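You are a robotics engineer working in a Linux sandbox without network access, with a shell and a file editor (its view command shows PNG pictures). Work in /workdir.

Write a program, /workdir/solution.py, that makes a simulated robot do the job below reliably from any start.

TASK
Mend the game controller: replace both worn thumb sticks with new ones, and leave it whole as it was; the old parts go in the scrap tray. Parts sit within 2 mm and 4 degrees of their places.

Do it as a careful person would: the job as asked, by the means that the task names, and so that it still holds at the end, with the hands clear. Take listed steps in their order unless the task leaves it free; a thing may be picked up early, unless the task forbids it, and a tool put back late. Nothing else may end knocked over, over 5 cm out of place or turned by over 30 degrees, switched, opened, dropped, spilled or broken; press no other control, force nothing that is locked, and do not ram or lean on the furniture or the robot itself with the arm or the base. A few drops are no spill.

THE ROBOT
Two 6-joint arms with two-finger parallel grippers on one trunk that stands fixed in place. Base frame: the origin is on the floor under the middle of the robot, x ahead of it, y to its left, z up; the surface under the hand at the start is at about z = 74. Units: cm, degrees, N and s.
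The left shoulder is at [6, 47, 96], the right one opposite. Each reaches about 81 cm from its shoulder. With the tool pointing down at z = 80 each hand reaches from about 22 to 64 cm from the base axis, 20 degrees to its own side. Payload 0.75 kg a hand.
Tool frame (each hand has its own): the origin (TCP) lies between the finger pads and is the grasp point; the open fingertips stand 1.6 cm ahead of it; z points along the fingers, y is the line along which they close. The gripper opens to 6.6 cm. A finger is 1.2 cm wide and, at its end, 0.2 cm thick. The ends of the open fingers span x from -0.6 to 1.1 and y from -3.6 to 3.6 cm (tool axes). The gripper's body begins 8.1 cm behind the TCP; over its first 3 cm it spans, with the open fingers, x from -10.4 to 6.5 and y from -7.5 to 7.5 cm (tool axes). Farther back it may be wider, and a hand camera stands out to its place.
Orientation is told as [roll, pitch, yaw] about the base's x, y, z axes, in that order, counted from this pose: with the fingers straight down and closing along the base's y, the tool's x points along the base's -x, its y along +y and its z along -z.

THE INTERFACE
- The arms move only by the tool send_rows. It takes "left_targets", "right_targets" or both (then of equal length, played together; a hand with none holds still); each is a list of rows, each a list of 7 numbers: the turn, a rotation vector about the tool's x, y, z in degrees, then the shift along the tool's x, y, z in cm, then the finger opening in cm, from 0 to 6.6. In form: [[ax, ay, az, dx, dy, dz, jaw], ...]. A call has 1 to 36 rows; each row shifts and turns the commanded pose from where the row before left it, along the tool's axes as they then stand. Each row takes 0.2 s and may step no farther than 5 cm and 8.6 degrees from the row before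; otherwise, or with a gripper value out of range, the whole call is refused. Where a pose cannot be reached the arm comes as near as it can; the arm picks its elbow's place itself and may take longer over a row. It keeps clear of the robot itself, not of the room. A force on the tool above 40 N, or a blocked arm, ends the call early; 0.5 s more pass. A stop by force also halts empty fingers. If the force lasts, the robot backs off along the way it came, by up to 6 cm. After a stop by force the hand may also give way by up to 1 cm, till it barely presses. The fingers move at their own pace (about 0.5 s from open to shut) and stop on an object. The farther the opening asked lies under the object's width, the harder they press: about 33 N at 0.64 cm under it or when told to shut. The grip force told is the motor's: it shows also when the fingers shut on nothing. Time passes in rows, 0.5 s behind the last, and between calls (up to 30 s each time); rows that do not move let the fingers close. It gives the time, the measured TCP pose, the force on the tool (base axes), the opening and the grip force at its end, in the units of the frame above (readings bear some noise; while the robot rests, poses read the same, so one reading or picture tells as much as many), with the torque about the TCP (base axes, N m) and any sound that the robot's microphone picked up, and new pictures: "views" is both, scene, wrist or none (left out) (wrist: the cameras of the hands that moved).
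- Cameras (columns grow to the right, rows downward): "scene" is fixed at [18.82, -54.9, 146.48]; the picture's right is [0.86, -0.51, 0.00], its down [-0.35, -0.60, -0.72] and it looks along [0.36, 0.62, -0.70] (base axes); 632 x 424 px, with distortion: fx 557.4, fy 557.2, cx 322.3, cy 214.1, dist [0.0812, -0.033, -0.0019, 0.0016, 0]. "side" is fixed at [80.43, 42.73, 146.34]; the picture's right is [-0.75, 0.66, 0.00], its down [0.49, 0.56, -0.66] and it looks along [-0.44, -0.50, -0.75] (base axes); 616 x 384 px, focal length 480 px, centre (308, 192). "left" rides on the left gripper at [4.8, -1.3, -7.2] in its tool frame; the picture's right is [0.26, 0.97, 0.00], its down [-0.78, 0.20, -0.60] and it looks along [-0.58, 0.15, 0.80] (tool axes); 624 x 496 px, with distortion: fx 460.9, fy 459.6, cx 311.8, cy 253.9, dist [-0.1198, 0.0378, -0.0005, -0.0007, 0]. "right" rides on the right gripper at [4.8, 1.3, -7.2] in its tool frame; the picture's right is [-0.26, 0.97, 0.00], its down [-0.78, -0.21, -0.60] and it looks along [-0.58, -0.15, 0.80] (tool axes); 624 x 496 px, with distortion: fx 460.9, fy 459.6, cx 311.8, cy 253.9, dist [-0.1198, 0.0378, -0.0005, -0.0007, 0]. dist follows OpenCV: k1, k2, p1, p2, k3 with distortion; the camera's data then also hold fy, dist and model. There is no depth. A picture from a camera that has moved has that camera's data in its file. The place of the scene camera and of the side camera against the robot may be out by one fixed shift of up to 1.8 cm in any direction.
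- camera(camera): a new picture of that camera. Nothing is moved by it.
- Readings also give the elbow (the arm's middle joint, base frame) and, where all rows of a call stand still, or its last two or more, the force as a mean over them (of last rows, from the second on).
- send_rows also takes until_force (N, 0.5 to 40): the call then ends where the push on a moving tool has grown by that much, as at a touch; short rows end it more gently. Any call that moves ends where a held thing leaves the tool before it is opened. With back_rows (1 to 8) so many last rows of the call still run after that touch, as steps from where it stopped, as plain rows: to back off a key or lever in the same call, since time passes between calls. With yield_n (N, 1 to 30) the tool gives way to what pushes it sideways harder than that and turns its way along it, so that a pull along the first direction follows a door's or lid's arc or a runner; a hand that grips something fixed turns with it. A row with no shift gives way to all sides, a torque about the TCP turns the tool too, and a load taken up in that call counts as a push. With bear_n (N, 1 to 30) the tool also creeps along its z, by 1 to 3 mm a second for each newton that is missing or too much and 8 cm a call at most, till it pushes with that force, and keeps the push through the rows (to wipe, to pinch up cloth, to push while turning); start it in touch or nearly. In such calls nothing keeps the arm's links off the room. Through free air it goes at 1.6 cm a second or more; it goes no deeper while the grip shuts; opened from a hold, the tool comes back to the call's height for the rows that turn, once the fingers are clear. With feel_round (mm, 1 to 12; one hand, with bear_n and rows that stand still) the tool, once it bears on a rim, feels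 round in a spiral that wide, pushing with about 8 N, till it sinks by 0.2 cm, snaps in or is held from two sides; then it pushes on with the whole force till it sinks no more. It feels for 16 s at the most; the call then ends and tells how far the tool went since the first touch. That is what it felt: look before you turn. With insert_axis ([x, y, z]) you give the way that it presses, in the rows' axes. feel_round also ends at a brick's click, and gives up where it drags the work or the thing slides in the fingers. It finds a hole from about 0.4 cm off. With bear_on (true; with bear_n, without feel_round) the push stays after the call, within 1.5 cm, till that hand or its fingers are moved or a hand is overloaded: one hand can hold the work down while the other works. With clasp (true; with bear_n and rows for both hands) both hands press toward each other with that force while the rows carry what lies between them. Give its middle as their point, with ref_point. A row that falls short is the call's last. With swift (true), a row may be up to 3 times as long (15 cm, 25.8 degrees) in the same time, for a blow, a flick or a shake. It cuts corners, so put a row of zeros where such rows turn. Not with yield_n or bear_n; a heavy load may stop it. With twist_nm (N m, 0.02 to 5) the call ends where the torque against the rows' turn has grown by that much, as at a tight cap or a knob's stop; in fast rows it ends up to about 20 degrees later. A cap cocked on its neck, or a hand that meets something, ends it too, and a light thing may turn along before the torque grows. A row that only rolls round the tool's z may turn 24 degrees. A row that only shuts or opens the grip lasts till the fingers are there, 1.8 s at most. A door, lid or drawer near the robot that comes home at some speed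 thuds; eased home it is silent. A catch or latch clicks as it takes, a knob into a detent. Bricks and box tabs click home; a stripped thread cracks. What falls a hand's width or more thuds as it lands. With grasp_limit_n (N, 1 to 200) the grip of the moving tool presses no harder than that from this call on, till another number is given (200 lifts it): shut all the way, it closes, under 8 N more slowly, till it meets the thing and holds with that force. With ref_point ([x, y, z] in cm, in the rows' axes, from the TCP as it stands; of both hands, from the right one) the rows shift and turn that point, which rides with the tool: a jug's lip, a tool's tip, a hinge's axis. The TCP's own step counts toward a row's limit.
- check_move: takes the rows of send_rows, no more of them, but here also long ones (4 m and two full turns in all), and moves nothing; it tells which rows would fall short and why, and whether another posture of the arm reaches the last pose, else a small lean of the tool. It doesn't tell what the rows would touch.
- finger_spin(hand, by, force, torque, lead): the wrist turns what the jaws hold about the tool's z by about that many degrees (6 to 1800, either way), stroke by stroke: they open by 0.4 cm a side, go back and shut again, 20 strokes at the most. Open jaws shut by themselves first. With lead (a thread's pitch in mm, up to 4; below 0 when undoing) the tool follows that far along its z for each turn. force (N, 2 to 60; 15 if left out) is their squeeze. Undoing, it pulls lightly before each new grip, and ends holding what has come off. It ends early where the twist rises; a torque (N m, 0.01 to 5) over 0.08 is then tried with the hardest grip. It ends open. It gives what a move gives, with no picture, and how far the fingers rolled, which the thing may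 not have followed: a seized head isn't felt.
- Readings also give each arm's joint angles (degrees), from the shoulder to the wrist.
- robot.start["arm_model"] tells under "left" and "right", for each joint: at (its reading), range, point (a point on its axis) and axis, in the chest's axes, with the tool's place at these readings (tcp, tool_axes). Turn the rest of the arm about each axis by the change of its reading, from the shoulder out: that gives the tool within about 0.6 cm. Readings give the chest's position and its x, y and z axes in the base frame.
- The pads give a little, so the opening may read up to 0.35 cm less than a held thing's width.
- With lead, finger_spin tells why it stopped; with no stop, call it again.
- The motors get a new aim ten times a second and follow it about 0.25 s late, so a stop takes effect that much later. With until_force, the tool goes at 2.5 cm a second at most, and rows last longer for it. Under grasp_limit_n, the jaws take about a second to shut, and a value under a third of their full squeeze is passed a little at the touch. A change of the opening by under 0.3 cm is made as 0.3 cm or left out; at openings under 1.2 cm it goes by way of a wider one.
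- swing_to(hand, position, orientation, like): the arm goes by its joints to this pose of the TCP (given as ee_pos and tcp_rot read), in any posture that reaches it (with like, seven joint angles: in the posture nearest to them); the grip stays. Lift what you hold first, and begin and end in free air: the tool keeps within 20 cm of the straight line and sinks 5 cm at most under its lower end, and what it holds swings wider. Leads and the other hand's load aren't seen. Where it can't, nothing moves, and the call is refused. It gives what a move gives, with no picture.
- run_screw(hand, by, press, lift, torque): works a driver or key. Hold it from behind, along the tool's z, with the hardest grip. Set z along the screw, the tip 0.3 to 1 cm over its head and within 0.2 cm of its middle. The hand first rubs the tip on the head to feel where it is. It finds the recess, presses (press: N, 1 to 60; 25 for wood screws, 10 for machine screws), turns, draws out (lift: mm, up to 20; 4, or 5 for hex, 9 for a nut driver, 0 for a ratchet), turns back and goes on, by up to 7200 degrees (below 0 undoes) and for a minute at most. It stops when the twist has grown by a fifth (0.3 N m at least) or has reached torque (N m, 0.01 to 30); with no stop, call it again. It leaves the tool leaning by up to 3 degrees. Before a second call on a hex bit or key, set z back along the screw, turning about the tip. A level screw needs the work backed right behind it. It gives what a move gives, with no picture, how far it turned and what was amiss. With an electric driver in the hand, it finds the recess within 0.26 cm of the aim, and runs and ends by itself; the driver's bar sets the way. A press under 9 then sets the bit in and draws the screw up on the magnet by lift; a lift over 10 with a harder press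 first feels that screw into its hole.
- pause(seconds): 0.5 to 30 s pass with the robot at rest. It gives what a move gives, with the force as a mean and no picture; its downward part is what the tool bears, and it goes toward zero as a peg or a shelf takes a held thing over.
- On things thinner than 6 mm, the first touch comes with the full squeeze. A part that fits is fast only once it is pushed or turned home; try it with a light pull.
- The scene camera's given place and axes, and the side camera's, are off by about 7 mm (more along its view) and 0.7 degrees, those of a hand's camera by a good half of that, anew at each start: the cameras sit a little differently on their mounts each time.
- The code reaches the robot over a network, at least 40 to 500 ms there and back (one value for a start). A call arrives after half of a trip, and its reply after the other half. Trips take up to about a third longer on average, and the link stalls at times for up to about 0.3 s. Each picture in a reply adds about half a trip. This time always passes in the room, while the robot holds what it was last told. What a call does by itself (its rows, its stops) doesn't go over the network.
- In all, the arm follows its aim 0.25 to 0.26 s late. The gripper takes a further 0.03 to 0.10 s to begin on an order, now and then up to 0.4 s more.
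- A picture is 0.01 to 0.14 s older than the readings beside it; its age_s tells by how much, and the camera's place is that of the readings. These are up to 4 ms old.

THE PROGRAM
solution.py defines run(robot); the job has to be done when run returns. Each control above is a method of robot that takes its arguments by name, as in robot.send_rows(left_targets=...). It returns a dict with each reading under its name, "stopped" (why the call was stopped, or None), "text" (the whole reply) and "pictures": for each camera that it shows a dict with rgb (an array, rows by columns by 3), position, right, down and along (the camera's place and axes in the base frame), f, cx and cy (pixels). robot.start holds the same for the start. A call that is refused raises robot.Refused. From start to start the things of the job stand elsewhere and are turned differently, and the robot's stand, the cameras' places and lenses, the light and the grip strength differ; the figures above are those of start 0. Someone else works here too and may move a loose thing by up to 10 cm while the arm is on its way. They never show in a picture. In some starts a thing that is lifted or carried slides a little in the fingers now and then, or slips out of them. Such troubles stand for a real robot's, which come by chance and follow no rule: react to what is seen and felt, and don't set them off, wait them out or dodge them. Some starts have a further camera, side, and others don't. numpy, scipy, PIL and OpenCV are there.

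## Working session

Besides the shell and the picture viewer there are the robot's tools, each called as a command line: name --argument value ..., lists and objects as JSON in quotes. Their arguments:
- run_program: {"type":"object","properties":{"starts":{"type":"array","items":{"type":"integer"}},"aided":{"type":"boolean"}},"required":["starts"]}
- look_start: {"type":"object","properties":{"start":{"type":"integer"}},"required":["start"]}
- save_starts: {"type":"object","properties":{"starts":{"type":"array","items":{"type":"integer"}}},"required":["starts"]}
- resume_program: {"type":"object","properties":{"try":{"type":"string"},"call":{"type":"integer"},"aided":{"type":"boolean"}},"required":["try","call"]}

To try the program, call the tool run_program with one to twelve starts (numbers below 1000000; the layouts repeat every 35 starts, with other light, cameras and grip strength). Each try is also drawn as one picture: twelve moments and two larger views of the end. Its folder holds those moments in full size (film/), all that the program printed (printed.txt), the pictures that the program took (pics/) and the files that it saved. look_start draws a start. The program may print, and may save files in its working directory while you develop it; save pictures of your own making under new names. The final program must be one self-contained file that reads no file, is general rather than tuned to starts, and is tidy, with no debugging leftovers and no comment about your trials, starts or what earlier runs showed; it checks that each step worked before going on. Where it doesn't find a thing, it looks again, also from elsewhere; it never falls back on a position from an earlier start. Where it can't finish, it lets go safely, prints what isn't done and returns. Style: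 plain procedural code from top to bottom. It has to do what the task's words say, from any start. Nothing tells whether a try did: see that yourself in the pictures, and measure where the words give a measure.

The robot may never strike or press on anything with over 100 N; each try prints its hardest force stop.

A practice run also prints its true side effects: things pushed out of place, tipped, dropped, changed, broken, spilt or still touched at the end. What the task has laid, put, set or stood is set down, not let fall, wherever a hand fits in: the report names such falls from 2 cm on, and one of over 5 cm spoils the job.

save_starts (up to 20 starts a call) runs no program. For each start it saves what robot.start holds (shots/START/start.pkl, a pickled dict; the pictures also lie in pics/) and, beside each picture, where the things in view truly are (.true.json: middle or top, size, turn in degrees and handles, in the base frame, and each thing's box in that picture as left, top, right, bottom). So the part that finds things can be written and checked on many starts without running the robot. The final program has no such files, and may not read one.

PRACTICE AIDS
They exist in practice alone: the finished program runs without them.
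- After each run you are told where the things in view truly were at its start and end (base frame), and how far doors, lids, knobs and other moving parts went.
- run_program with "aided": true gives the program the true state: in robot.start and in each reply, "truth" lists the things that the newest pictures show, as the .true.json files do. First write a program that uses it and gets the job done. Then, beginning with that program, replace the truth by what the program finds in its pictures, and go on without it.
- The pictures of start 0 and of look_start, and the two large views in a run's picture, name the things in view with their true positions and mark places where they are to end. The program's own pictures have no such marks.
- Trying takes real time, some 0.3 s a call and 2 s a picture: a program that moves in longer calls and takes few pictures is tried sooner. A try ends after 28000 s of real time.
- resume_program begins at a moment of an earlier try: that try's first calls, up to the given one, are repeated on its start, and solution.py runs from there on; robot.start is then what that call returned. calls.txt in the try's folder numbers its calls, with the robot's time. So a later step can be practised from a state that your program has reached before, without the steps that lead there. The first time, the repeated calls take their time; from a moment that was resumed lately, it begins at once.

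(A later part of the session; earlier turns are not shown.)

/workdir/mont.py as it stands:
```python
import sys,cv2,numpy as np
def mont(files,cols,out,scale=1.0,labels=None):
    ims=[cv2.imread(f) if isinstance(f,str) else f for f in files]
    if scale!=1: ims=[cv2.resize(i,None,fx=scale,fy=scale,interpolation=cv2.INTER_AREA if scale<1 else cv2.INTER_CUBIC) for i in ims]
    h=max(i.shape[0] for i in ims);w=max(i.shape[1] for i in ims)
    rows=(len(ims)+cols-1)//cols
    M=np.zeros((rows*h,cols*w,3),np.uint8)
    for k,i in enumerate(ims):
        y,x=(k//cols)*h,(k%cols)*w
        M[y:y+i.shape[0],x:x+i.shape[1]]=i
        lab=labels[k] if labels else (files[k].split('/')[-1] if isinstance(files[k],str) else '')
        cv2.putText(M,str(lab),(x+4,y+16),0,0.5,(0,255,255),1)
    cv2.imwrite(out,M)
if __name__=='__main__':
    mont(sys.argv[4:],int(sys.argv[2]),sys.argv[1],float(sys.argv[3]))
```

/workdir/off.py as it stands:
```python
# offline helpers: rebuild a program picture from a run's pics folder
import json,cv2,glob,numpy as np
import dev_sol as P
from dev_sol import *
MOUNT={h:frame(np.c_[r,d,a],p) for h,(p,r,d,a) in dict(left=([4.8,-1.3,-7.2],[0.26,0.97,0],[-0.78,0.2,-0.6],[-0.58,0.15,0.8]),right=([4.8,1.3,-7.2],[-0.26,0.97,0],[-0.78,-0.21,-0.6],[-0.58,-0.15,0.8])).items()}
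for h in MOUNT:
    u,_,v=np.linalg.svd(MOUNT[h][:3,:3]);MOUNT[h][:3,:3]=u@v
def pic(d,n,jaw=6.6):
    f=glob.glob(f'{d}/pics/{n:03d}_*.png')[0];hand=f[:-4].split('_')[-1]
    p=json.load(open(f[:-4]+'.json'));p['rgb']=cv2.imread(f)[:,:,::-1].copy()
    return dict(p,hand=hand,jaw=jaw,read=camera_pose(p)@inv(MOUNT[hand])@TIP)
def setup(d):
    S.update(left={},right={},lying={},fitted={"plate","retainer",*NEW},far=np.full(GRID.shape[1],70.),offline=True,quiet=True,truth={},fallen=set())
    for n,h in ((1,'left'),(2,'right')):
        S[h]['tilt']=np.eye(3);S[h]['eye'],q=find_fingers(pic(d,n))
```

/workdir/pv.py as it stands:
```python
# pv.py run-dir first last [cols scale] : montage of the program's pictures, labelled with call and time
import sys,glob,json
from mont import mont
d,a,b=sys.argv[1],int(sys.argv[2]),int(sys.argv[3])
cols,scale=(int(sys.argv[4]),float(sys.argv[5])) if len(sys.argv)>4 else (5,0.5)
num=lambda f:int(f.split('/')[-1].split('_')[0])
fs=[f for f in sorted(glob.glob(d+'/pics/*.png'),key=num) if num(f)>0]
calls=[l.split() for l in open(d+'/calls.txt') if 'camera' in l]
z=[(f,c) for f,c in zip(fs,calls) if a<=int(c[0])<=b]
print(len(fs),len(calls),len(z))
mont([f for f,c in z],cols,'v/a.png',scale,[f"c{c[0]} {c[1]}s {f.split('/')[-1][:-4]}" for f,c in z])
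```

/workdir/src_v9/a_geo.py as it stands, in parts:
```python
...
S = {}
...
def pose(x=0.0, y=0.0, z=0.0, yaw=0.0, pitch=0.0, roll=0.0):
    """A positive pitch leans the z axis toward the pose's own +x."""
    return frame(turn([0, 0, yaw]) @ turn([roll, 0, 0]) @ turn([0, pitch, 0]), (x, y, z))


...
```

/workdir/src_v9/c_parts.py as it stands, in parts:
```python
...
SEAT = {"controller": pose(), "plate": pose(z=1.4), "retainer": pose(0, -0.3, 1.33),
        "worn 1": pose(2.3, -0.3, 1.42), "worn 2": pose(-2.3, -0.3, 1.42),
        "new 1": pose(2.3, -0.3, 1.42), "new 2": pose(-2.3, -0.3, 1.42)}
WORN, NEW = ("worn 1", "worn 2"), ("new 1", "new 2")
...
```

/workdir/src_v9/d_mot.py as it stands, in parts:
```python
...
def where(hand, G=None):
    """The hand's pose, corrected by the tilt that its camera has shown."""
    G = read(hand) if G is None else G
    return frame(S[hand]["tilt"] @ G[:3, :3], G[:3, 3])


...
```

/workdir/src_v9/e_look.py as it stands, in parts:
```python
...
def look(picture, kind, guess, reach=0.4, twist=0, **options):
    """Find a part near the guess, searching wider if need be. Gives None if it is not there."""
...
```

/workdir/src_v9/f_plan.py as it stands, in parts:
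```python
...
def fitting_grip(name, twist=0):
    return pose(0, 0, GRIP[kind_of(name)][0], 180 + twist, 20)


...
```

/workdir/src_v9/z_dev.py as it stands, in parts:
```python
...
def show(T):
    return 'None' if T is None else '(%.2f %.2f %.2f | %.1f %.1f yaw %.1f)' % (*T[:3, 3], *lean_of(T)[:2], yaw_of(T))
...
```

View /workdir/v/b.png

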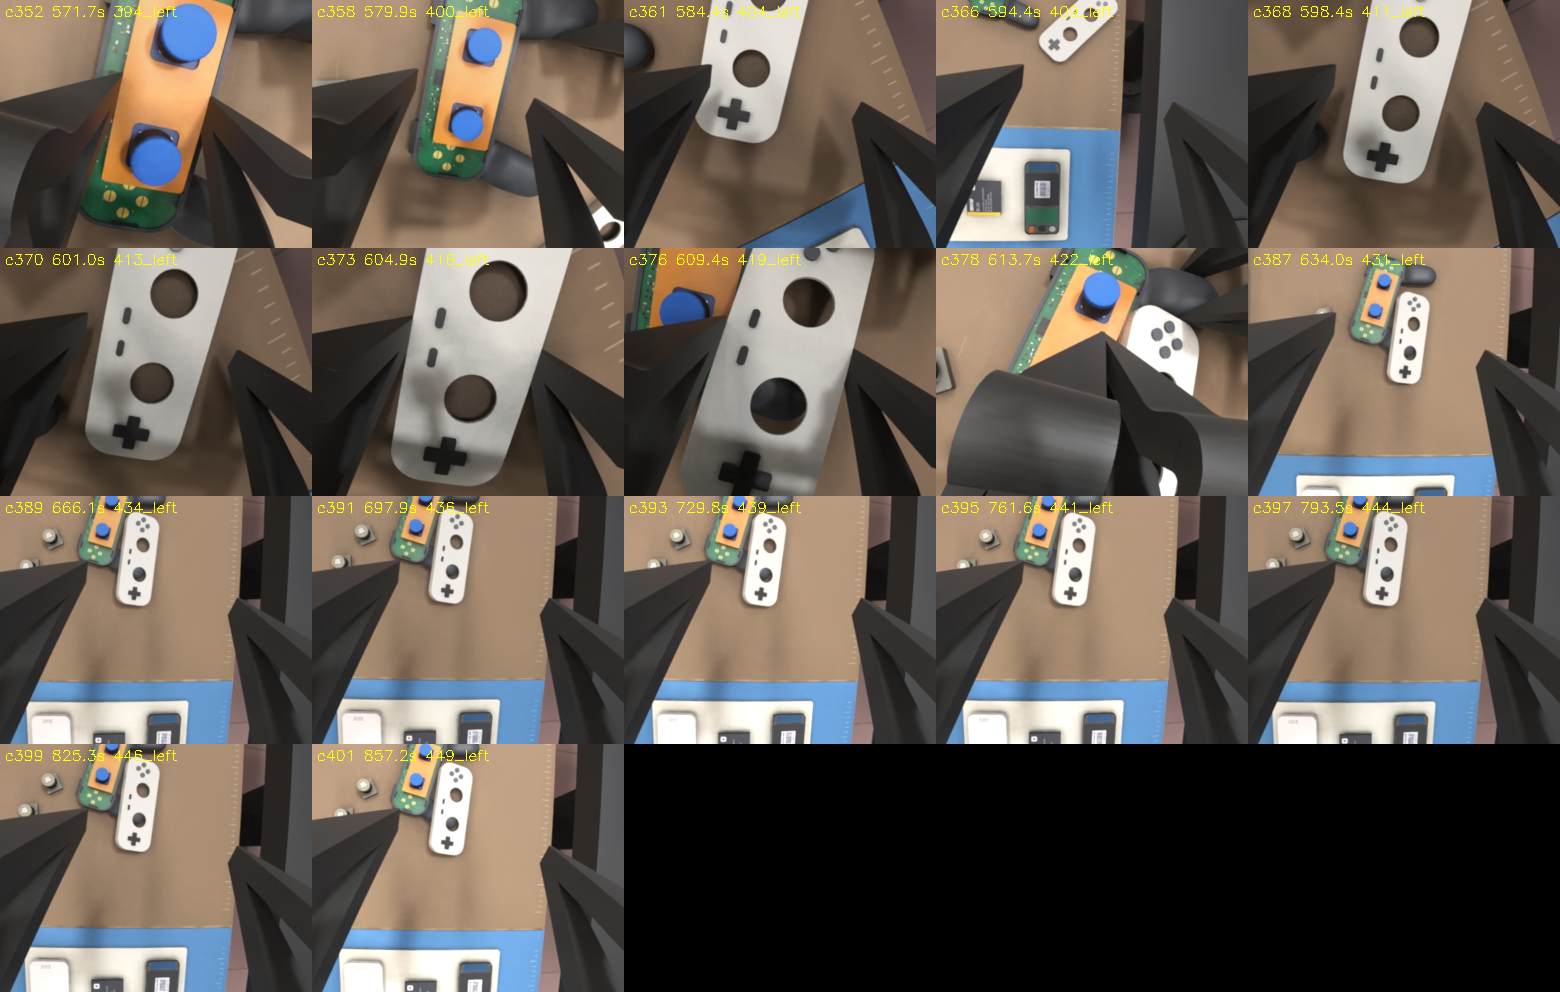

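View /workdir/v/a.png

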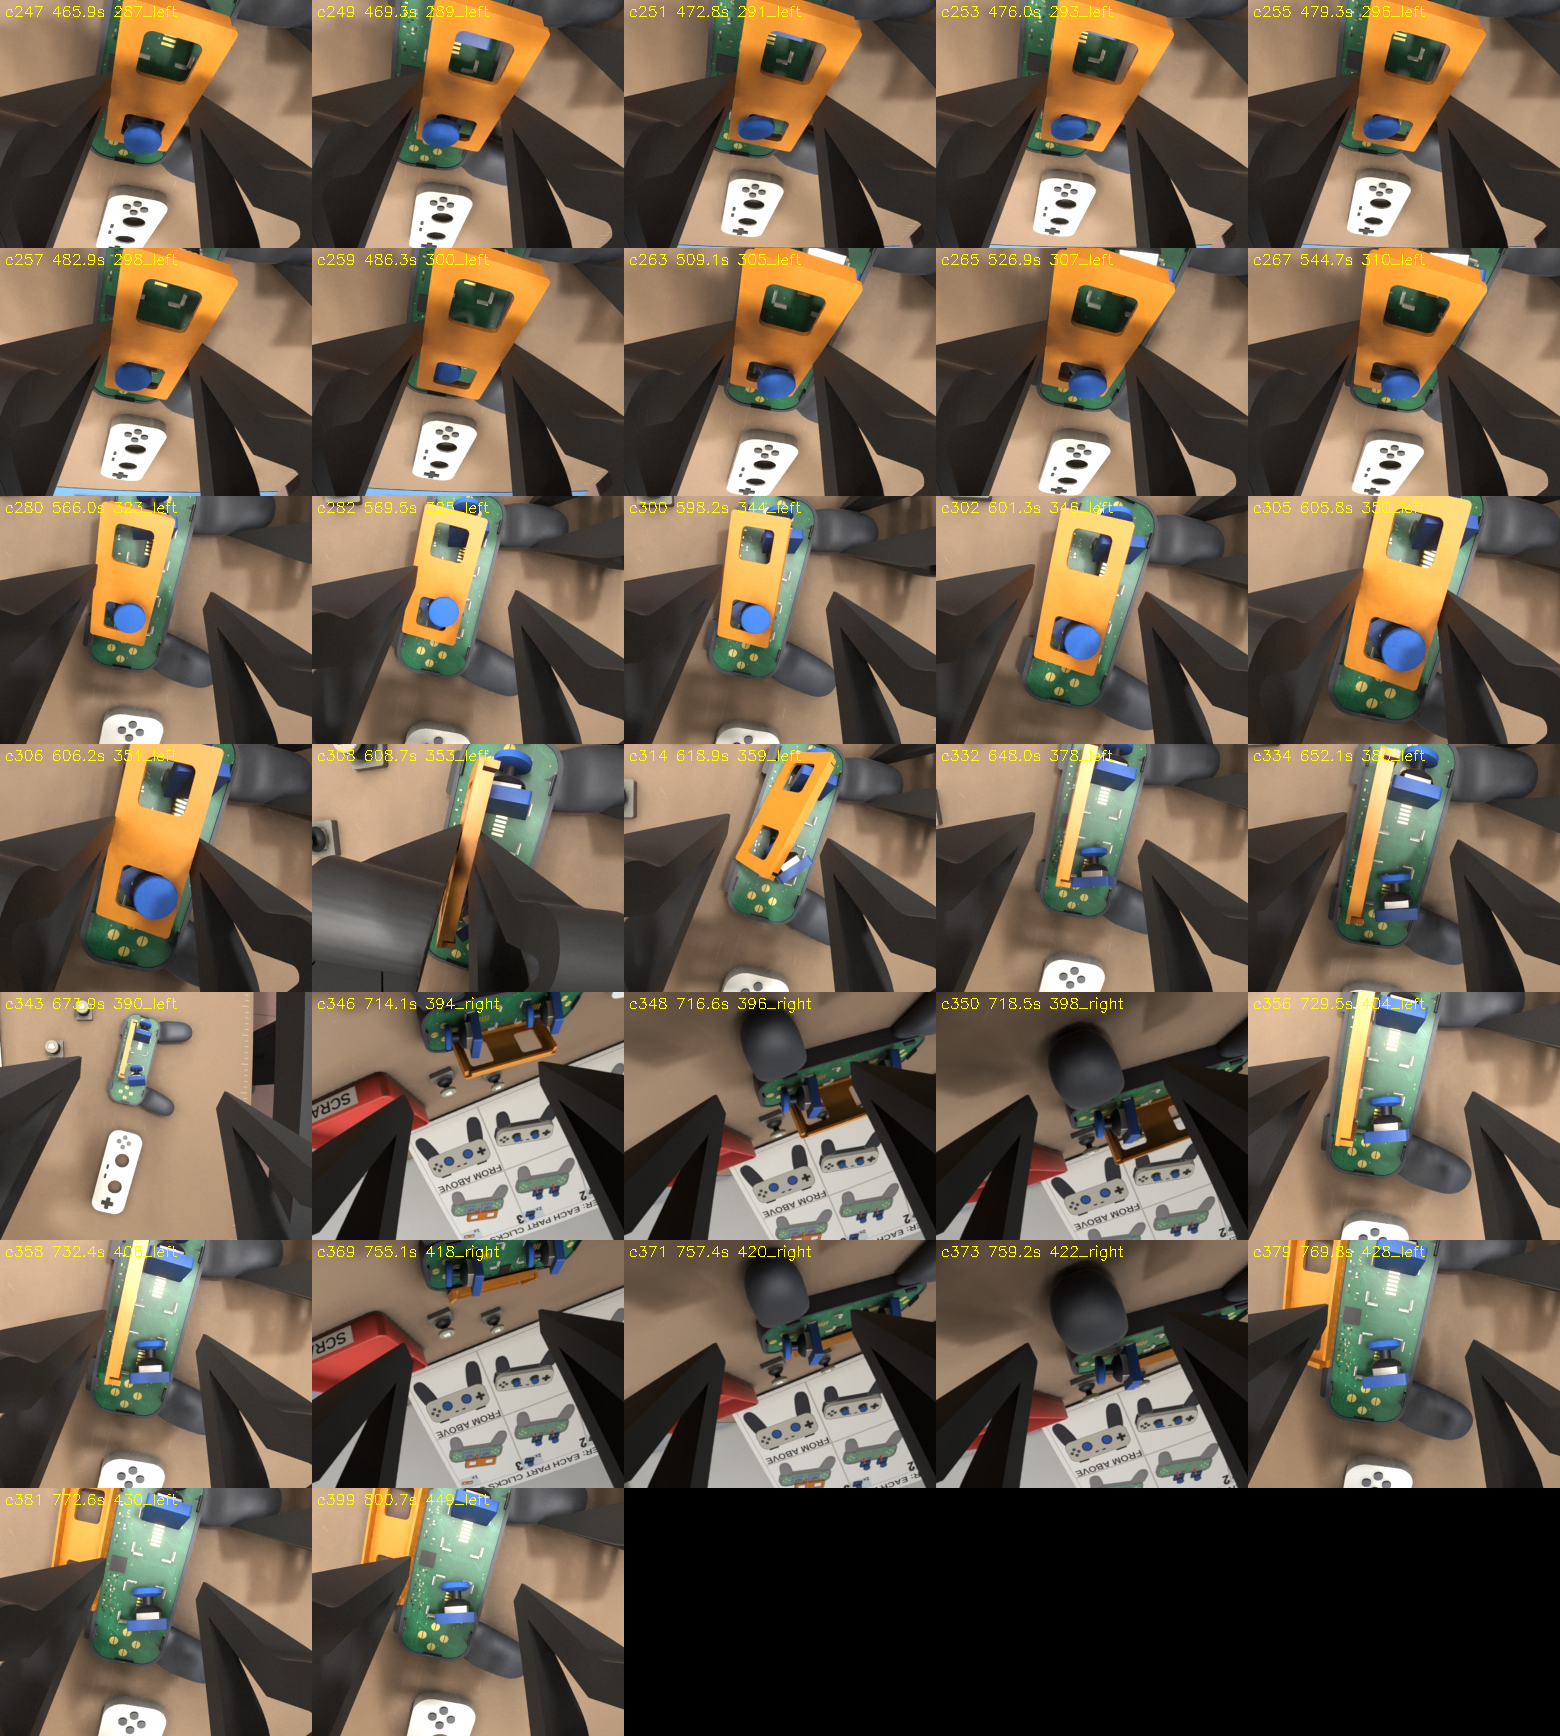

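```bash
cd /workdir && python3 pv.py runs/074_start281 228 249 4 0.62; sed -n 232,250p runs/074_start281/calls.txt | tr '\n' ';'; echo; cat src/e_look.py
```

```text
153 153 7
232 400.1 s send_rows;233 417.0 s send_rows;234 417.2 s camera;235 434.7 s send_rows;236 435.0 s camera;237 452.4 s send_rows;238 452.7 s camera;239 454.7 s send_rows;240 456.2 s send_rows;241 457.9 s send_rows;242 459.4 s send_rows;243 461.0 s send_rows;244 462.5 s send_rows;245 464.1 s send_rows;246 465.6 s send_rows;247 465.9 s camera;248 469.0 s send_rows;249 469.3 s camera;250 472.5 s send_rows;


# ---------------------------------------------------------------- looking

CELL = 0.25
GRID = np.stack(np.meshgrid(np.arange(14, 84, CELL), np.arange(-44, 52, CELL), TABLE, indexing="ij"), -1)[:, :, 0]


def take_picture(hand):
    reply = S["robot"].camera(camera=hand)
    listen(reply)
    S["truth"] = reply  #DEV
    if "heard" in reply["text"]: say("HEARD AT PICTURE", reply["text"])  #DEV
    return dict(reply["pictures"][hand], hand=hand, read=read(hand), jaw=opening(hand))


def eye_of(picture):
    return where(picture["hand"], picture["read"]) @ S[picture["hand"]]["eye"]


def fingers_in(picture):
    return [(inv(S[picture["hand"]]["eye"]), B) for B in finger_boxes(picture["jaw"])]


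def find_fingers(picture):
    """Measure where a hand's camera truly sits, from the fingers in its picture."""
    T, edges = inv(camera_pose(picture)) @ picture["read"], finger_edges(picture["jaw"])
    grid = np.arange(-1.2, 1.21, 0.15)
    poses = [T @ frame(p=(x, y, z)) for x in grid for y in grid for z in grid]
    T = poses[edge_scores(picture, poses, edges[::3], 3.5).argmax()]
    T, good, count = fit(picture, T, edges, radii=(10, 6, 3, 3), spread=(0.17, 0.17, 0.17, 1, 1, 1))
    say("FINGERS", good, count, inv(T)[:3, 3])  #DEV
    return inv(T), good / max(count, 1)


def patch_of(picture, T):
    """The picture's log brightness on a square of 2 cm round the origin of T."""
    x, y = np.mgrid[-1:1:60j, -1:1:60j]
    points = carry(inv(eye_of(picture)) @ T, np.stack([x, y, 0 * x], -1))
    return sample(log_image(picture), project(picture, points)).mean(2)


def is_blue(picture, T):
    """Whether the stick at T, in camera axes, has a new one's colour."""
    points = carry(T, [[(0, 0, 2.3), *((x, y, 0.3) for x in (-0.9, 0.9) for y in (-0.9, 0.9))]])
    return np.max(sample(log_image(picture), project(picture, points)) @ (-1, 0, 1)) > 0.35


def scan(picture, kind, guess, reach, twist, others, solids=()):
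    """The pose within reach and twist of the guess that agrees best with the picture's gradients, and how well."""
    to_eye = inv(eye_of(picture))
    T, edges, own, blur = to_eye @ guess, EDGES[kind], KNOB if kind in STICK_COLOURS else (), 3
    if own and tilt_of(guess) > 18:
        edges, own, blur = wireframe(inv(T)[:3, 3]), (), 1.5
    seen = edges[showing(picture, T, edges, [*solids, *((T, B) for B in own)])]
    grid = np.linspace(-reach, reach, 2 * int(reach / 0.2) + 1)
    places = np.stack(np.meshgrid(grid, grid, 0), -1).reshape(-1, 3) + guess[:3, 3]
    for other, G in others:
        places = places[(norm(places[:, :2] - G[:2, 3], axis=1) > 2.2) | (other != kind_of(kind))]
    if not reach or len(seen) < 30 or not len(places):
        return 0, guess
    poses = np.repeat([[frame(turn([0, 0, a]) @ guess[:3, :3]) for a in np.arange(-twist, twist + 1, 4)]], len(places), 0)
    poses[:, :, :3, 3] = places[:, None]
    poses = poses.reshape(-1, 4, 4)
    scores = edge_scores(picture, to_eye @ poses, seen[::len(seen) // 80 + 1], blur)
    return scores.max(), poses[scores.argmax()]


def fit_tilted(picture, T, sides, solids):
    """Fit a tilted stick, whose outline changes as the fit turns it. From afar, a toppled one may only turn on the table."""
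    up, spread = (eye_of(picture) @ T)[2, :3] ** 2, (4, 4, 4, 0.5, 0.5, 0.5)
    if T[2, 3] > 25 and toppled(eye_of(picture) @ T):
        spread = *0.2 + 3 * up, *1 - 0.7 * up
    for reach in (0.2, 0.1):
        radius = int(reach * picture["f"] / T[2, 3]) + 1
        T, good, count = fit(picture, T, wireframe(inv(T)[:3, 3], *sides), solids, (), (radius, radius, 2), spread)
    return T, good, count


def match(picture, kind, guess, reach, twist, others, spread):
    """Fit a part within reach and twist of the guess. Gives a score up to 1, the points that fit, and the pose."""
    to_eye = inv(eye_of(picture))
    solids = fingers_in(picture) + [(to_eye @ G, B) for other, G in others for B in SOLID[other]]
    T = to_eye @ scan(picture, kind, guess, reach, twist, others, solids * (reach < 5))[1]
    edges, own = EDGES[kind], KNOB if kind in STICK_COLOURS else ()
    if own and tilt_of(guess) > 18:
        fits = [fit_tilted(picture, T, sides, solids) for sides in ((2.64, 2.39), (2.39, 2.64))]
        edges, own = wireframe(inv(fits[0][0])[:3, 3]), ()  #DEV
    else:
        fits = [fit(picture, T, edges, solids, own, spread=spread)]
    while kind in LARGE and len(fits) < 3 and fits[-1][1] < 0.8 * fits[-1][2]:
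        fits.append(fit(picture, fits[-1][0], edges, solids, own, (16, 12, 8, 5, 3), spread))
    T, good, count = max(fits, key=lambda f: f[1] / max(f[2], 50))
    shown(picture, kind, edges, T, solids, own, fits, reach)  #DEV
    wrong_colour = kind in STICK_COLOURS and is_blue(picture, T) != (kind == "new")
    T = eye_of(picture) @ T
    wrong_side = toppled(T) != toppled(guess) or tilt_of(T) > 140 and patch_of(picture, T).std() > 0.1
    return 0 if wrong_colour or wrong_side else good / max(count, 50), good, T


def best_match(picture, kind, guesses, *search):
    options = [(kind, guess) for guess in guesses]
    if kind == "worn" and "plate" not in S["fitted"]:
        options += [("worn on board", guess) for guess in guesses if tilt_of(guess) <= 18]
    return max((match(picture, *option, *search) for option in options), key=lambda m: m[0])


def locate(picture, kind, guess, reach=0.0, twist=0, turns=(0,), others=(), askew=0, strict=False):
    """Find a part near the guess, or one of its turns. others are the (kind, pose) that may hide it, askew is how
    far from level it may be. The controller and the tray, lying level, also show the hand's true tilt."""
    lean = askew or (4 if kind in LARGE else 0.5)
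    spread = (0.1, 0.1, 2, 1, 1, 0.03) if "caps" in kind else (lean, lean, 8, 3, 3, 1)
    score, good, T = best_match(picture, kind, [guess @ pose(yaw=a) for a in turns], reach, twist, others, spread)
    if score < 0.55 or strict and (score < 0.75 or good < 100 or abs(T[2, 3] - TABLE) > 3.5):
        return None
    arm, before = S[picture["hand"]], inv(eye_of(picture)) @ T
    telling = good > 140 and not askew and (kind in ("controller", "board") or kind == "tray" and score > 0.94)
    if telling and min(tilt_of(T), tilt_of(turn(-lean_of(T)) @ arm["tilt"])) < 8:
        arm["tilt"] = turn(-lean_of(T) * min(1, 22 / norm(before[:3, 3]))) @ arm["tilt"]
    return eye_of(picture) @ before


def busy_spots(picture, x, y):
    """The places near x, y that show a stick's breadth of detail, the plainest to see first."""
    points = carry(inv(eye_of(picture)), GRID + (0, 0, 1.2))
    uv = project(picture, points)
    detail = np.minimum(sample(norm(np.dstack(gradients(picture, 1.5)), axis=2), uv), 0.12)
    worth = cv2.GaussianBlur(detail, (0, 0), 1.0 / CELL) - cv2.GaussianBlur(detail, (0, 0), 2.5 / CELL)
    peaks = (worth == cv2.dilate(worth, np.ones((9, 9)))) & (worth > 0.005) & inside(picture, uv, 20)
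    peaks &= norm(GRID[..., :2] - (x, y), axis=2) < 11
    peaks[peaks] = ~hidden(points[peaks], [(T, B + box(-0.25, 0.25, -0.25, 0.25, -0.25, 0)) for T, B in fingers_in(picture)])
    return GRID[peaks][np.argsort(-worth[peaks])]


def stick_at(picture, kind, spot, others):
    """The best match of a stick round a spot: upright, leaning, on its side or on its cap."""
    guesses, rest, W = [], 1.2, S["lying"]["controller"]
    if np.all(abs(carry(inv(W), spot)[:2]) < (7, 2.9)):
        rest = W[2, 3] - TABLE + (4 if "plate" in S["fitted"] else 2.9)
    for count, attitudes in ((2, [pose(z=z, yaw=a) for z in (1.2, 3.2) for a in range(0, 90, 15)]),
                             (1, [pose(z=3, yaw=a, pitch=25) @ pose(yaw=b) for a in range(0, 360, 60) for b in (0, 30, 60)]),
                             (4, [pose(z=rest, yaw=a, pitch=101) for a in range(0, 360, 12)]),
                             (1, [pose(z=rest, yaw=a, pitch=180) for a in range(40, 130, 12)])):
        scans = [scan(picture, kind, pose(*spot) @ A @ pose(z=-1.1), 1.3, 0, others) for A in attitudes]
        guesses += [T for _, T in sorted(scans, key=lambda s: -s[0])[:count]]
    return best_match(picture, kind, guesses, 0, 0, others, (15, 15, 15, 3, 3, 1))


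def fallen_parts(picture, kind, x, y, yaw, others):
    """A list of the part that has fallen near x, y, however it has come to lie. It is empty if none is there."""
    if kind in STICK_COLOURS:
        spots = [spot for spot in busy_spots(picture, x, y) if all(norm((spot - G[:3, 3])[:2]) > 1.5 for _, G in others)]
        S["spots"] = spots  #DEV
        score, T = 0, pose()
        for spot in spots[:8]:
            if score < 0.8:
                score, T = max((score, T), stick_at(picture, kind, spot, others)[::2], key=lambda m: m[0])
    else:
        lies = ((0, 0, 0), (2.5, 0, 0), (1.5, 14, 0), (1.5, -14, 0), (1, 0, 24), (1, 0, -24))
        guesses = [pose(x, y, TABLE + z, yaw + a, pitch, roll) for z, pitch, roll in lies for a in range(-48, 49, 8)]
        score, _, T = best_match(picture, kind, guesses, 7, 0, others, (15, 15, 15, 3, 3, 1))
    say("   FALLEN", kind, "%.2f" % score, show(T)); truth(kind[:3], "face", r=S["truth"]); keep(picture, kind, x, y, yaw, others)  #DEV
    S["last"] = score, T, 0  #DEV
    least = 0.8 if tilt_of(T) > 140 else 0.7
    return [T] if score > least and T[0, 3] < S["far"][cells(T[None, :3, 3])[1]] else []


def look(picture, kind, guess, reach=0.4, twist=0, **options):
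    """Find a part near the guess, searching wider if need be. Gives None if it is not there."""
    T = locate(picture, kind, guess, reach, twist, **options)
    for dz in (0, 0.7, -0.7):
        if T is None:
            T = locate(picture, kind, raised(guess, dz), reach + 1.4, twist + 8, **options)
    return T


def laid_flat(picture, z):
    """The picture on the grid at height z: its log colour against the mat's, where it shows the mat,
    and where the blue mat beside it. The mat is the warmest wide patch that this camera has seen."""
    uv = project(picture, carry(inv(eye_of(picture)), GRID + (0, 0, z)))
    colour, visible = sample(log_image(picture), uv), inside(picture, uv)
    red, blue = colour[..., 0] - colour[..., 1], colour[..., 2] - colour[..., 1]
    plain, arm = visible & (abs(red + blue) < 0.15) & (colour[..., 1] > 4.5), S[picture["hand"]]
    counts, warmths = np.histogram((red - blue)[plain], np.arange(0, 0.62, 0.02))
    peaks = (counts > 600) & (counts >= np.roll(counts, 1)) & (counts >= np.roll(counts, -1))
    arm["warmth"] = np.max(warmths[:-1][peaks] + 0.01, initial=arm.get("warmth", 0.12))
    brown = plain & (abs(red - blue - arm["warmth"]) < 0.08)
    if brown.sum() < 200:
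        return 0 * colour, brown, brown
    colour = (colour - np.median(colour[brown], axis=0)) * visible[..., None]
    lit = colour[..., 1] > -0.55
    return colour, brown & lit & (np.ptp(colour, axis=2) < 0.07), lit & (colour[..., 2] - colour[..., 0] > 0.7)


def sightings(picture, kind):
    """All parts of a kind that the picture shows lying on the table."""
    weights, z, least, most, turns = PATCH[kind]
    colour, mat, blue_mat = laid_flat(picture, z)
    ground, tried, found = mat | blue_mat, [], []
    for threshold in np.arange(0.1, 0.6, 0.06):
        mask = (colour @ weights > threshold).astype(np.uint8)
        for contour in cv2.findContours(mask, cv2.RETR_LIST, cv2.CHAIN_APPROX_SIMPLE)[0]:
            middle, sides, angle = cv2.minAreaRect(contour[:, :, ::-1].copy())
            size = np.sort(sides) * CELL
            guess = pose(*GRID[0, 0, :2] + np.array(middle) * CELL, TABLE, angle + 90 * (sides[0] < sides[1]))
            if np.any(size < least) or np.any(size > most) or any(apart(guess, T) < 1 for T in tried):
                continue
            tried.append(guess)
            ring = carry(guess, outline(0, 0, 0, *size[::-1] + 3, 1, BRIGHTER)[:, :3])
            if ground[cells(ring)].mean() > 0.3:
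                T = locate(picture, kind, guess, 0.8, 44 if 90 in turns else 4, turns, strict=True)
                if T is not None and all(apart(T, other) > 2 for other in found):
                    found.append(T)
    return found


def cells(points):
    return tuple(np.clip(np.round((points[:, :2] - GRID[0, 0, :2]) / CELL), 0, np.array(GRID.shape[:2]) - 1).astype(int).T)
```

View /workdir/v/a.png

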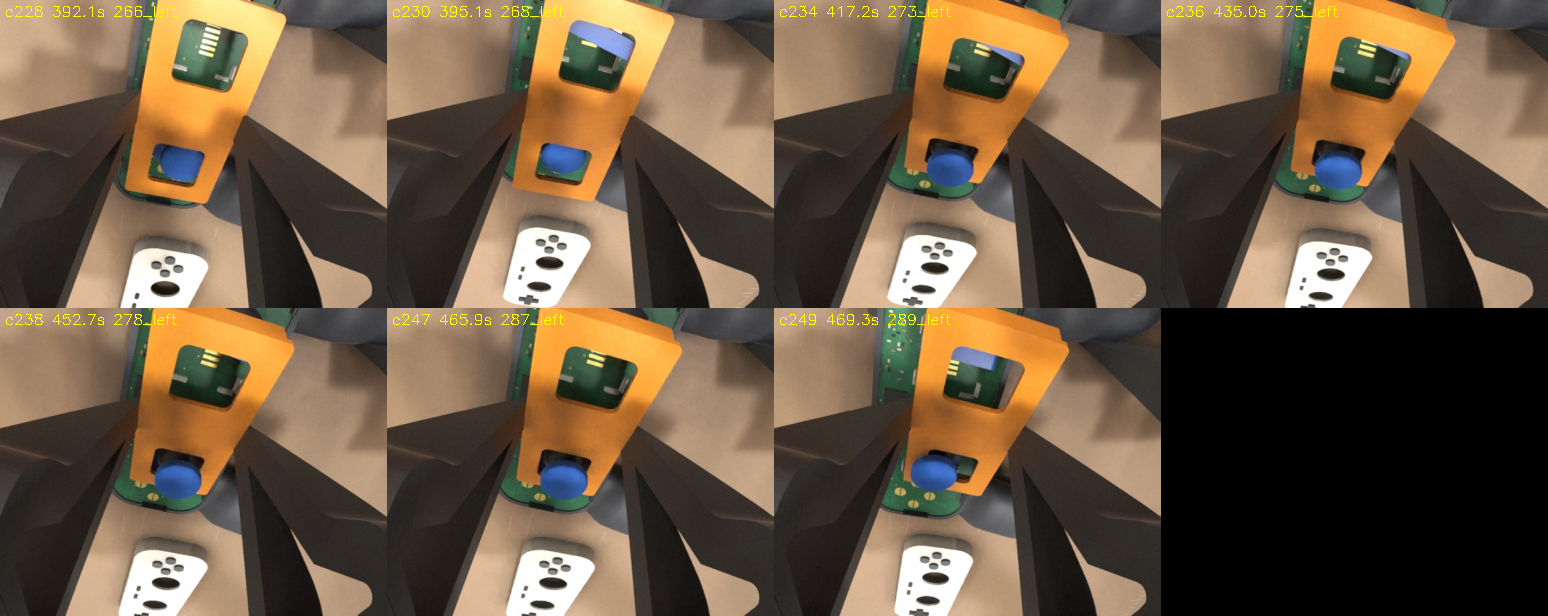

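```bash
cd /workdir && python3 pv.py runs/074_start281 208 230 4 0.62; cat > t76.py <<'E'
from off import *
import sys
d='runs/074_start281'
setup(d);S['fitted']={*NEW}
nums=sorted(int(f.split('/')[-1].split('_')[0]) for f in glob.glob(d+'/pics/*_left.png'))
nums=[n for n in nums if 252<=n<=310]
held=inv(fitting_grip('retainer'));W=None
for n in nums:
    p=pic(d,n,3.6);H=p['read']
    T=look(p,'retainer',H@held,0,askew=4)
    if T is not None: held=inv(H)@T
    if W is None: W=pose(43,8,74,-106)
    s=look(p,'board',W,2,4,others=[('retainer',H@held),('new',W@SEAT['new 1']),('new',W@SEAT['new 2'])])
    if s is not None: W=s
    print(n,'hand',show(H),'\n    hand in part',T is not None and show(inv(held)),'off',s is not None and show(inv(W@SEAT['retainer'])@where('left',H)@held))
E
python3 t76.py; tail -70 log.txt | grep "see#" | cut -c1-110 | head -50
```

```text
153 153 10
252 hand (36.81 24.53 74.94 | -22.8 6.0 yaw 79.7) 
    hand in part (0.08 0.01 0.33 | 0.2 -21.1 yaw 180.0) off False
255 hand (40.54 6.76 79.43 | -23.4 5.7 yaw 80.2) 
    hand in part (0.08 0.00 0.78 | 0.4 -20.9 yaw -179.9) off (-0.28 -0.23 2.74 | 0.0 -2.5 yaw -0.4)
257 hand (40.67 6.45 79.26 | -23.8 4.9 yaw 80.0) 
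    hand in part (0.08 0.00 0.74 | -0.4 -17.8 yaw -179.7) off (0.09 0.04 2.51 | 1.6 -5.0 yaw -0.3)
260 hand (40.67 6.59 79.01 | -20.0 5.1 yaw 80.5) 
    hand in part (0.08 0.00 0.68 | -0.3 -12.0 yaw -179.8) off (-0.07 0.10 2.32 | 0.3 -6.5 yaw 0.3)
262 hand (40.53 6.30 78.95 | -14.3 4.0 yaw 79.8) 
    hand in part (0.08 0.00 0.64 | -0.3 -8.3 yaw -179.7) off (0.28 0.28 2.25 | 0.2 -2.2 yaw 0.0)
264 hand (40.40 6.60 78.87 | -12.4 3.6 yaw 79.7) 
    hand in part (0.07 0.00 0.62 | -0.3 -5.7 yaw -179.7) off (-0.09 0.07 2.56 | 0.8 -5.6 yaw -0.4)
266 hand (40.38 6.50 78.55 | -6.8 3.0 yaw 79.8) 
    hand in part (0.07 0.00 0.58 | -1.1 1.9 yaw -179.6) off (-0.10 0.27 2.27 | 0.9 -7.4 yaw 0.1)
268 hand (39.96 6.67 78.27 | 0.8 2.7 yaw 79.9) 
    hand in part (0.07 0.00 0.60 | -1.2 3.8 yaw -179.6) off (-0.13 -0.01 1.96 | 0.1 -0.3 yaw 0.4)
273 hand (40.15 6.39 77.36 | 2.5 2.1 yaw 81.2) 
    hand in part False off (-0.07 0.12 1.23 | 0.3 1.3 yaw 2.8)
275 hand (40.23 6.25 77.31 | 1.4 2.5 yaw 78.5) 
    hand in part False off (-0.07 0.09 1.09 | 0.2 0.5 yaw 0.4)
278 hand (40.31 6.22 77.25 | 1.2 1.8 yaw 80.2) 
    hand in part False off (-0.05 0.19 1.08 | 0.9 0.2 yaw 2.0)
287 hand (40.23 6.28 77.18 | 1.3 1.5 yaw 80.0) 
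    hand in part False off (-0.09 0.14 0.98 | 1.2 0.6 yaw 1.6)
289 hand (38.98 5.61 78.30 | 0.7 3.1 yaw 77.0) 
    hand in part False off (0.83 -0.81 1.72 | -0.6 -3.3 yaw -1.7)
291 hand (39.00 5.83 78.68 | 3.6 2.2 yaw 77.8) 
    hand in part False off (0.49 -0.77 2.15 | -0.1 -0.6 yaw -0.9)
293 hand (39.02 5.92 78.62 | 3.8 2.5 yaw 77.7) 
    hand in part False off (0.37 -0.77 2.05 | -0.5 -0.2 yaw -1.0)
296 hand (39.35 5.98 78.76 | 3.4 2.0 yaw 78.0) 
    hand in part False off (0.31 -0.51 2.54 | -0.0 -2.2 yaw -1.0)
298 hand (39.81 6.23 78.30 | 5.2 1.7 yaw 78.5) 
    hand in part False off (-0.09 -0.11 1.77 | 0.5 1.1 yaw -0.3)
300 hand (39.67 6.00 79.10 | 3.9 2.1 yaw 78.4) 
    hand in part False off (0.17 -0.20 2.57 | 0.9 0.5 yaw -0.3)
305 hand (40.73 6.23 77.24 | 3.0 2.4 yaw 79.2) 
    hand in part False off (0.50 0.69 0.91 | 1.4 7.2 yaw -2.2)
307 hand (40.86 6.22 77.21 | 3.4 2.8 yaw 79.4) 
    hand in part False off (0.55 0.73 0.76 | 1.1 8.8 yaw -2.5)
310 hand (40.96 6.18 77.16 | 3.3 2.7 yaw 79.3) 
    hand in part False off (0.09 0.75 0.51 | 0.6 7.8 yaw -2.4)
  see#18 l retainer 142/165 (39.95 6.70 77.67 | -3.2 2.1 yaw -100.4) hand in it (0.07 0.00 0.60 | -1.2 3.8 yaw
  see#19 l board 31/31 (40.10 6.34 74.39 | -2.9 2.1 yaw -100.8) hand in it (-0.07 -0.30 3.89 | -1.2 3.5 yaw -1
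  see#20 l retainer 58/170 (40.14 6.47 76.90 | -5.5 2.4 yaw -97.7) hand in it (0.12 0.00 0.45 | -0.8 8.0 yaw 1
  see#21 l retainer 49/163 (40.10 6.09 76.93 | -0.7 1.2 yaw -97.4) hand in it (-0.30 0.00 0.43 | -1.3 3.1 yaw 
  see#22 l retainer 52/162 (40.58 6.48 77.77 | -6.7 -6.3 yaw -104.7) hand in it (0.16 -0.45 -0.37 | -10.5 6.8 
  see#23 l retainer 53/170 (40.17 6.67 76.58 | -3.2 3.1 yaw -97.6) hand in it (0.33 -0.02 0.75 | 0.2 5.8 yaw 1
  see#24 l board 31/38 (40.21 6.22 74.20 | -2.7 2.1 yaw -101.9) hand in it (0.01 -0.18 3.16 | -1.1 5.0 yaw -17
  see#25 l retainer 54/171 (40.25 6.37 76.84 | -4.7 1.5 yaw -100.2) hand in it (0.16 -0.00 0.45 | -2.0 5.8 yaw
  see#26 l retainer 54/171 (40.25 6.37 76.84 | -4.7 1.5 yaw -100.2) hand in it (0.16 -0.00 0.45 | -2.0 5.8 yaw
  see#27 l retainer 60/177 (40.21 6.26 77.12 | -6.7 2.5 yaw -100.4) hand in it (0.03 0.02 0.18 | -1.5 7.9 yaw 
  see#28 l retainer 57/175 (40.08 6.44 76.46 | -9.5 4.9 yaw -104.7) hand in it (0.30 0.17 0.82 | -0.4 11.1 yaw
  see#29 l board 38/45 (40.32 6.05 74.29 | -3.0 2.3 yaw -102.1) hand in it (0.00 -0.21 3.02 | -1.1 4.2 yaw -17
  see#30 l retainer 56/177 (40.37 6.36 76.74 | -5.2 -1.7 yaw -98.4) hand in it (0.18 -0.02 0.50 | -4.4 5.8 yaw
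  see#31 l retainer 56/177 (40.37 6.36 76.74 | -5.2 -1.7 yaw -98.4) hand in it (0.18 -0.02 0.50 | -4.4 5.8 yaw
  see#32 l retainer 52/158 (40.77 6.68 77.50 | -4.2 -1.1 yaw -105.9) hand in it (0.54 -0.32 -0.27 | -4.2 4.4 y
  see#33 l retainer 66/176 (40.21 6.31 76.57 | -11.5 3.0 yaw -102.2) hand in it (0.20 0.11 0.65 | -1.5 12.7 ya
  see#34 l board 39/47 (40.31 6.07 74.25 | -2.8 2.1 yaw -102.1) hand in it (0.02 -0.11 3.00 | -0.5 4.0 yaw -17
  see#35 l retainer 54/174 (40.27 6.47 76.66 | -3.7 0.5 yaw -98.6) hand in it (0.22 -0.02 0.51 | -1.7 4.9 yaw 
  see#36 l retainer 54/174 (40.27 6.47 76.66 | -3.7 0.5 yaw -98.6) hand in it (0.22 -0.02 0.51 | -1.7 4.9 yaw 
  see#37 l retainer 67/178 (40.21 6.32 77.02 | -6.4 2.3 yaw -98.9) hand in it (0.05 0.02 0.15 | -0.4 7.8 yaw 1
  see#38 l retainer 45/181 (39.99 7.12 75.81 | 0.8 4.9 yaw -107.7) hand in it (0.74 0.37 1.40 | 3.1 1.6 yaw -1
  see#39 l board 38/46 (40.27 6.09 74.27 | -2.9 2.2 yaw -102.0) hand in it (-0.01 -0.16 2.91 | -0.1 4.3 yaw -1
  see#40 l retainer 61/169 (38.99 5.77 77.48 | -4.4 5.8 yaw -101.8) hand in it (0.24 -0.05 0.81 | 1.6 5.5 yaw 
  see#41 l retainer 76/168 (39.03 5.45 78.24 | -11.4 2.6 yaw -105.2) hand in it (-0.12 -0.10 0.09 | -3.7 11.6 
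  see#42 l retainer 50/152 (39.19 5.52 78.47 | -3.2 4.2 yaw -109.4) hand in it (-0.02 -0.22 -0.18 | -0.2 4.1 y
  see#43 l retainer 58/175 (39.09 6.10 77.38 | -7.1 3.5 yaw -101.8) hand in it (0.62 -0.04 0.84 | -1.1 7.8 yaw
  see#44 l board 48/55 (40.13 6.23 74.62 | -0.2 1.4 yaw -101.5) hand in it (0.87 -1.10 3.65 | -1.8 0.5 yaw 178
  see#45 l retainer 66/169 (39.03 6.05 77.84 | -1.3 5.3 yaw -100.9) hand in it (0.25 -0.05 0.83 | 2.0 5.4 yaw 
  see#46 l retainer 56/177 (39.04 6.15 78.24 | -5.1 5.1 yaw -106.2) hand in it (0.36 0.03 0.40 | 0.3 9.2 yaw -
  see#47 l retainer 63/150 (39.29 5.71 79.02 | -0.0 -0.7 yaw -109.3) hand in it (-0.02 -0.32 -0.34 | -4.0 2.5 
  see#48 l retainer 57/177 (38.84 6.26 77.80 | -5.4 10.1 yaw -105.8) hand in it (0.49 0.15 0.85 | 5.0 10.9 yaw
  see#49 l board 35/35 (40.04 6.18 74.58 | 0.3 1.6 yaw -101.6) hand in it (0.55 -1.06 4.08 | -1.3 3.2 yaw 179.
  see#50 l retainer 56/169 (39.00 5.99 78.00 | -4.7 6.2 yaw -101.3) hand in it (0.13 -0.02 0.61 | 2.0 9.1 yaw 
  see#51 l retainer 51/172 (38.99 6.37 77.98 | -1.2 9.0 yaw -107.6) hand in it (0.46 0.07 0.63 | 4.7 6.7 yaw -
  see#52 l retainer 63/150 (39.30 5.78 78.95 | -0.2 0.2 yaw -109.2) hand in it (-0.04 -0.31 -0.33 | -3.5 3.0 y
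  see#53 l retainer 67/173 (38.94 5.88 78.20 | -6.7 3.2 yaw -105.7) hand in it (-0.00 0.06 0.43 | -2.1 10.4 ya
  see#54 l board 37/37 (40.05 6.13 74.61 | -0.0 1.5 yaw -101.7) hand in it (0.44 -1.07 3.98 | -1.7 3.5 yaw 179
  see#55 l retainer 68/173 (39.34 5.96 78.29 | -7.6 4.5 yaw -101.2) hand in it (0.04 -0.01 0.47 | 0.2 11.2 yaw
  see#56 l retainer 42/176 (39.41 6.38 78.29 | -4.2 2.2 yaw -106.8) hand in it (0.44 0.06 0.44 | -2.0 7.3 yaw 
  see#57 l retainer 61/152 (39.59 5.90 78.96 | -0.7 1.3 yaw -108.6) hand in it (-0.01 -0.24 -0.20 | -2.0 3.6 y
  see#58 l retainer 77/176 (39.29 5.96 78.35 | -11.0 4.5 yaw -103.4) hand in it (0.05 0.04 0.41 | -0.9 14.6 ya
  see#59 l board 27/27 (40.08 6.21 74.47 | 0.7 1.6 yaw -101.4) hand in it (0.33 -0.79 4.28 | -1.0 2.5 yaw 179.
  see#60 l board 27/27 (40.08 6.21 74.47 | 0.7 1.6 yaw -101.4) hand in it (0.33 -0.79 4.28 | -1.0 2.5 yaw 179.
  see#61 l board 27/27 (40.03 6.12 74.65 | -0.0 2.0 yaw -101.6) hand in it (0.31 -0.77 4.09 | -0.7 3.3 yaw 179
  see#62 l board 29/30 (40.12 6.29 74.29 | 1.5 1.2 yaw -101.3) hand in it (0.36 -0.80 4.47 | -1.2 1.6 yaw 179.
  see#63 l retainer 73/177 (39.81 6.07 78.05 | -10.3 0.3 yaw -100.5) hand in it (-0.11 -0.02 0.27 | -4.2 14.9 
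  see#64 l retainer 50/172 (39.89 6.78 77.81 | 2.0 -0.6 yaw -108.8) hand in it (0.53 0.11 0.51 | -3.2 2.3 yaw 
  see#65 l retainer 59/154 (40.02 6.12 78.46 | -0.3 1.8 yaw -107.2) hand in it (-0.05 -0.23 -0.17 | -1.5 5.2 y
  see#66 l retainer 65/176 (39.68 6.45 77.60 | -6.7 4.1 yaw -104.3) hand in it (0.28 0.15 0.67 | -0.5 12.1 yaw
  see#67 l board 31/31 (40.09 6.15 74.58 | 0.3 1.9 yaw -101.5) hand in it (-0.01 -0.42 3.70 | -0.7 4.8 yaw -17
```

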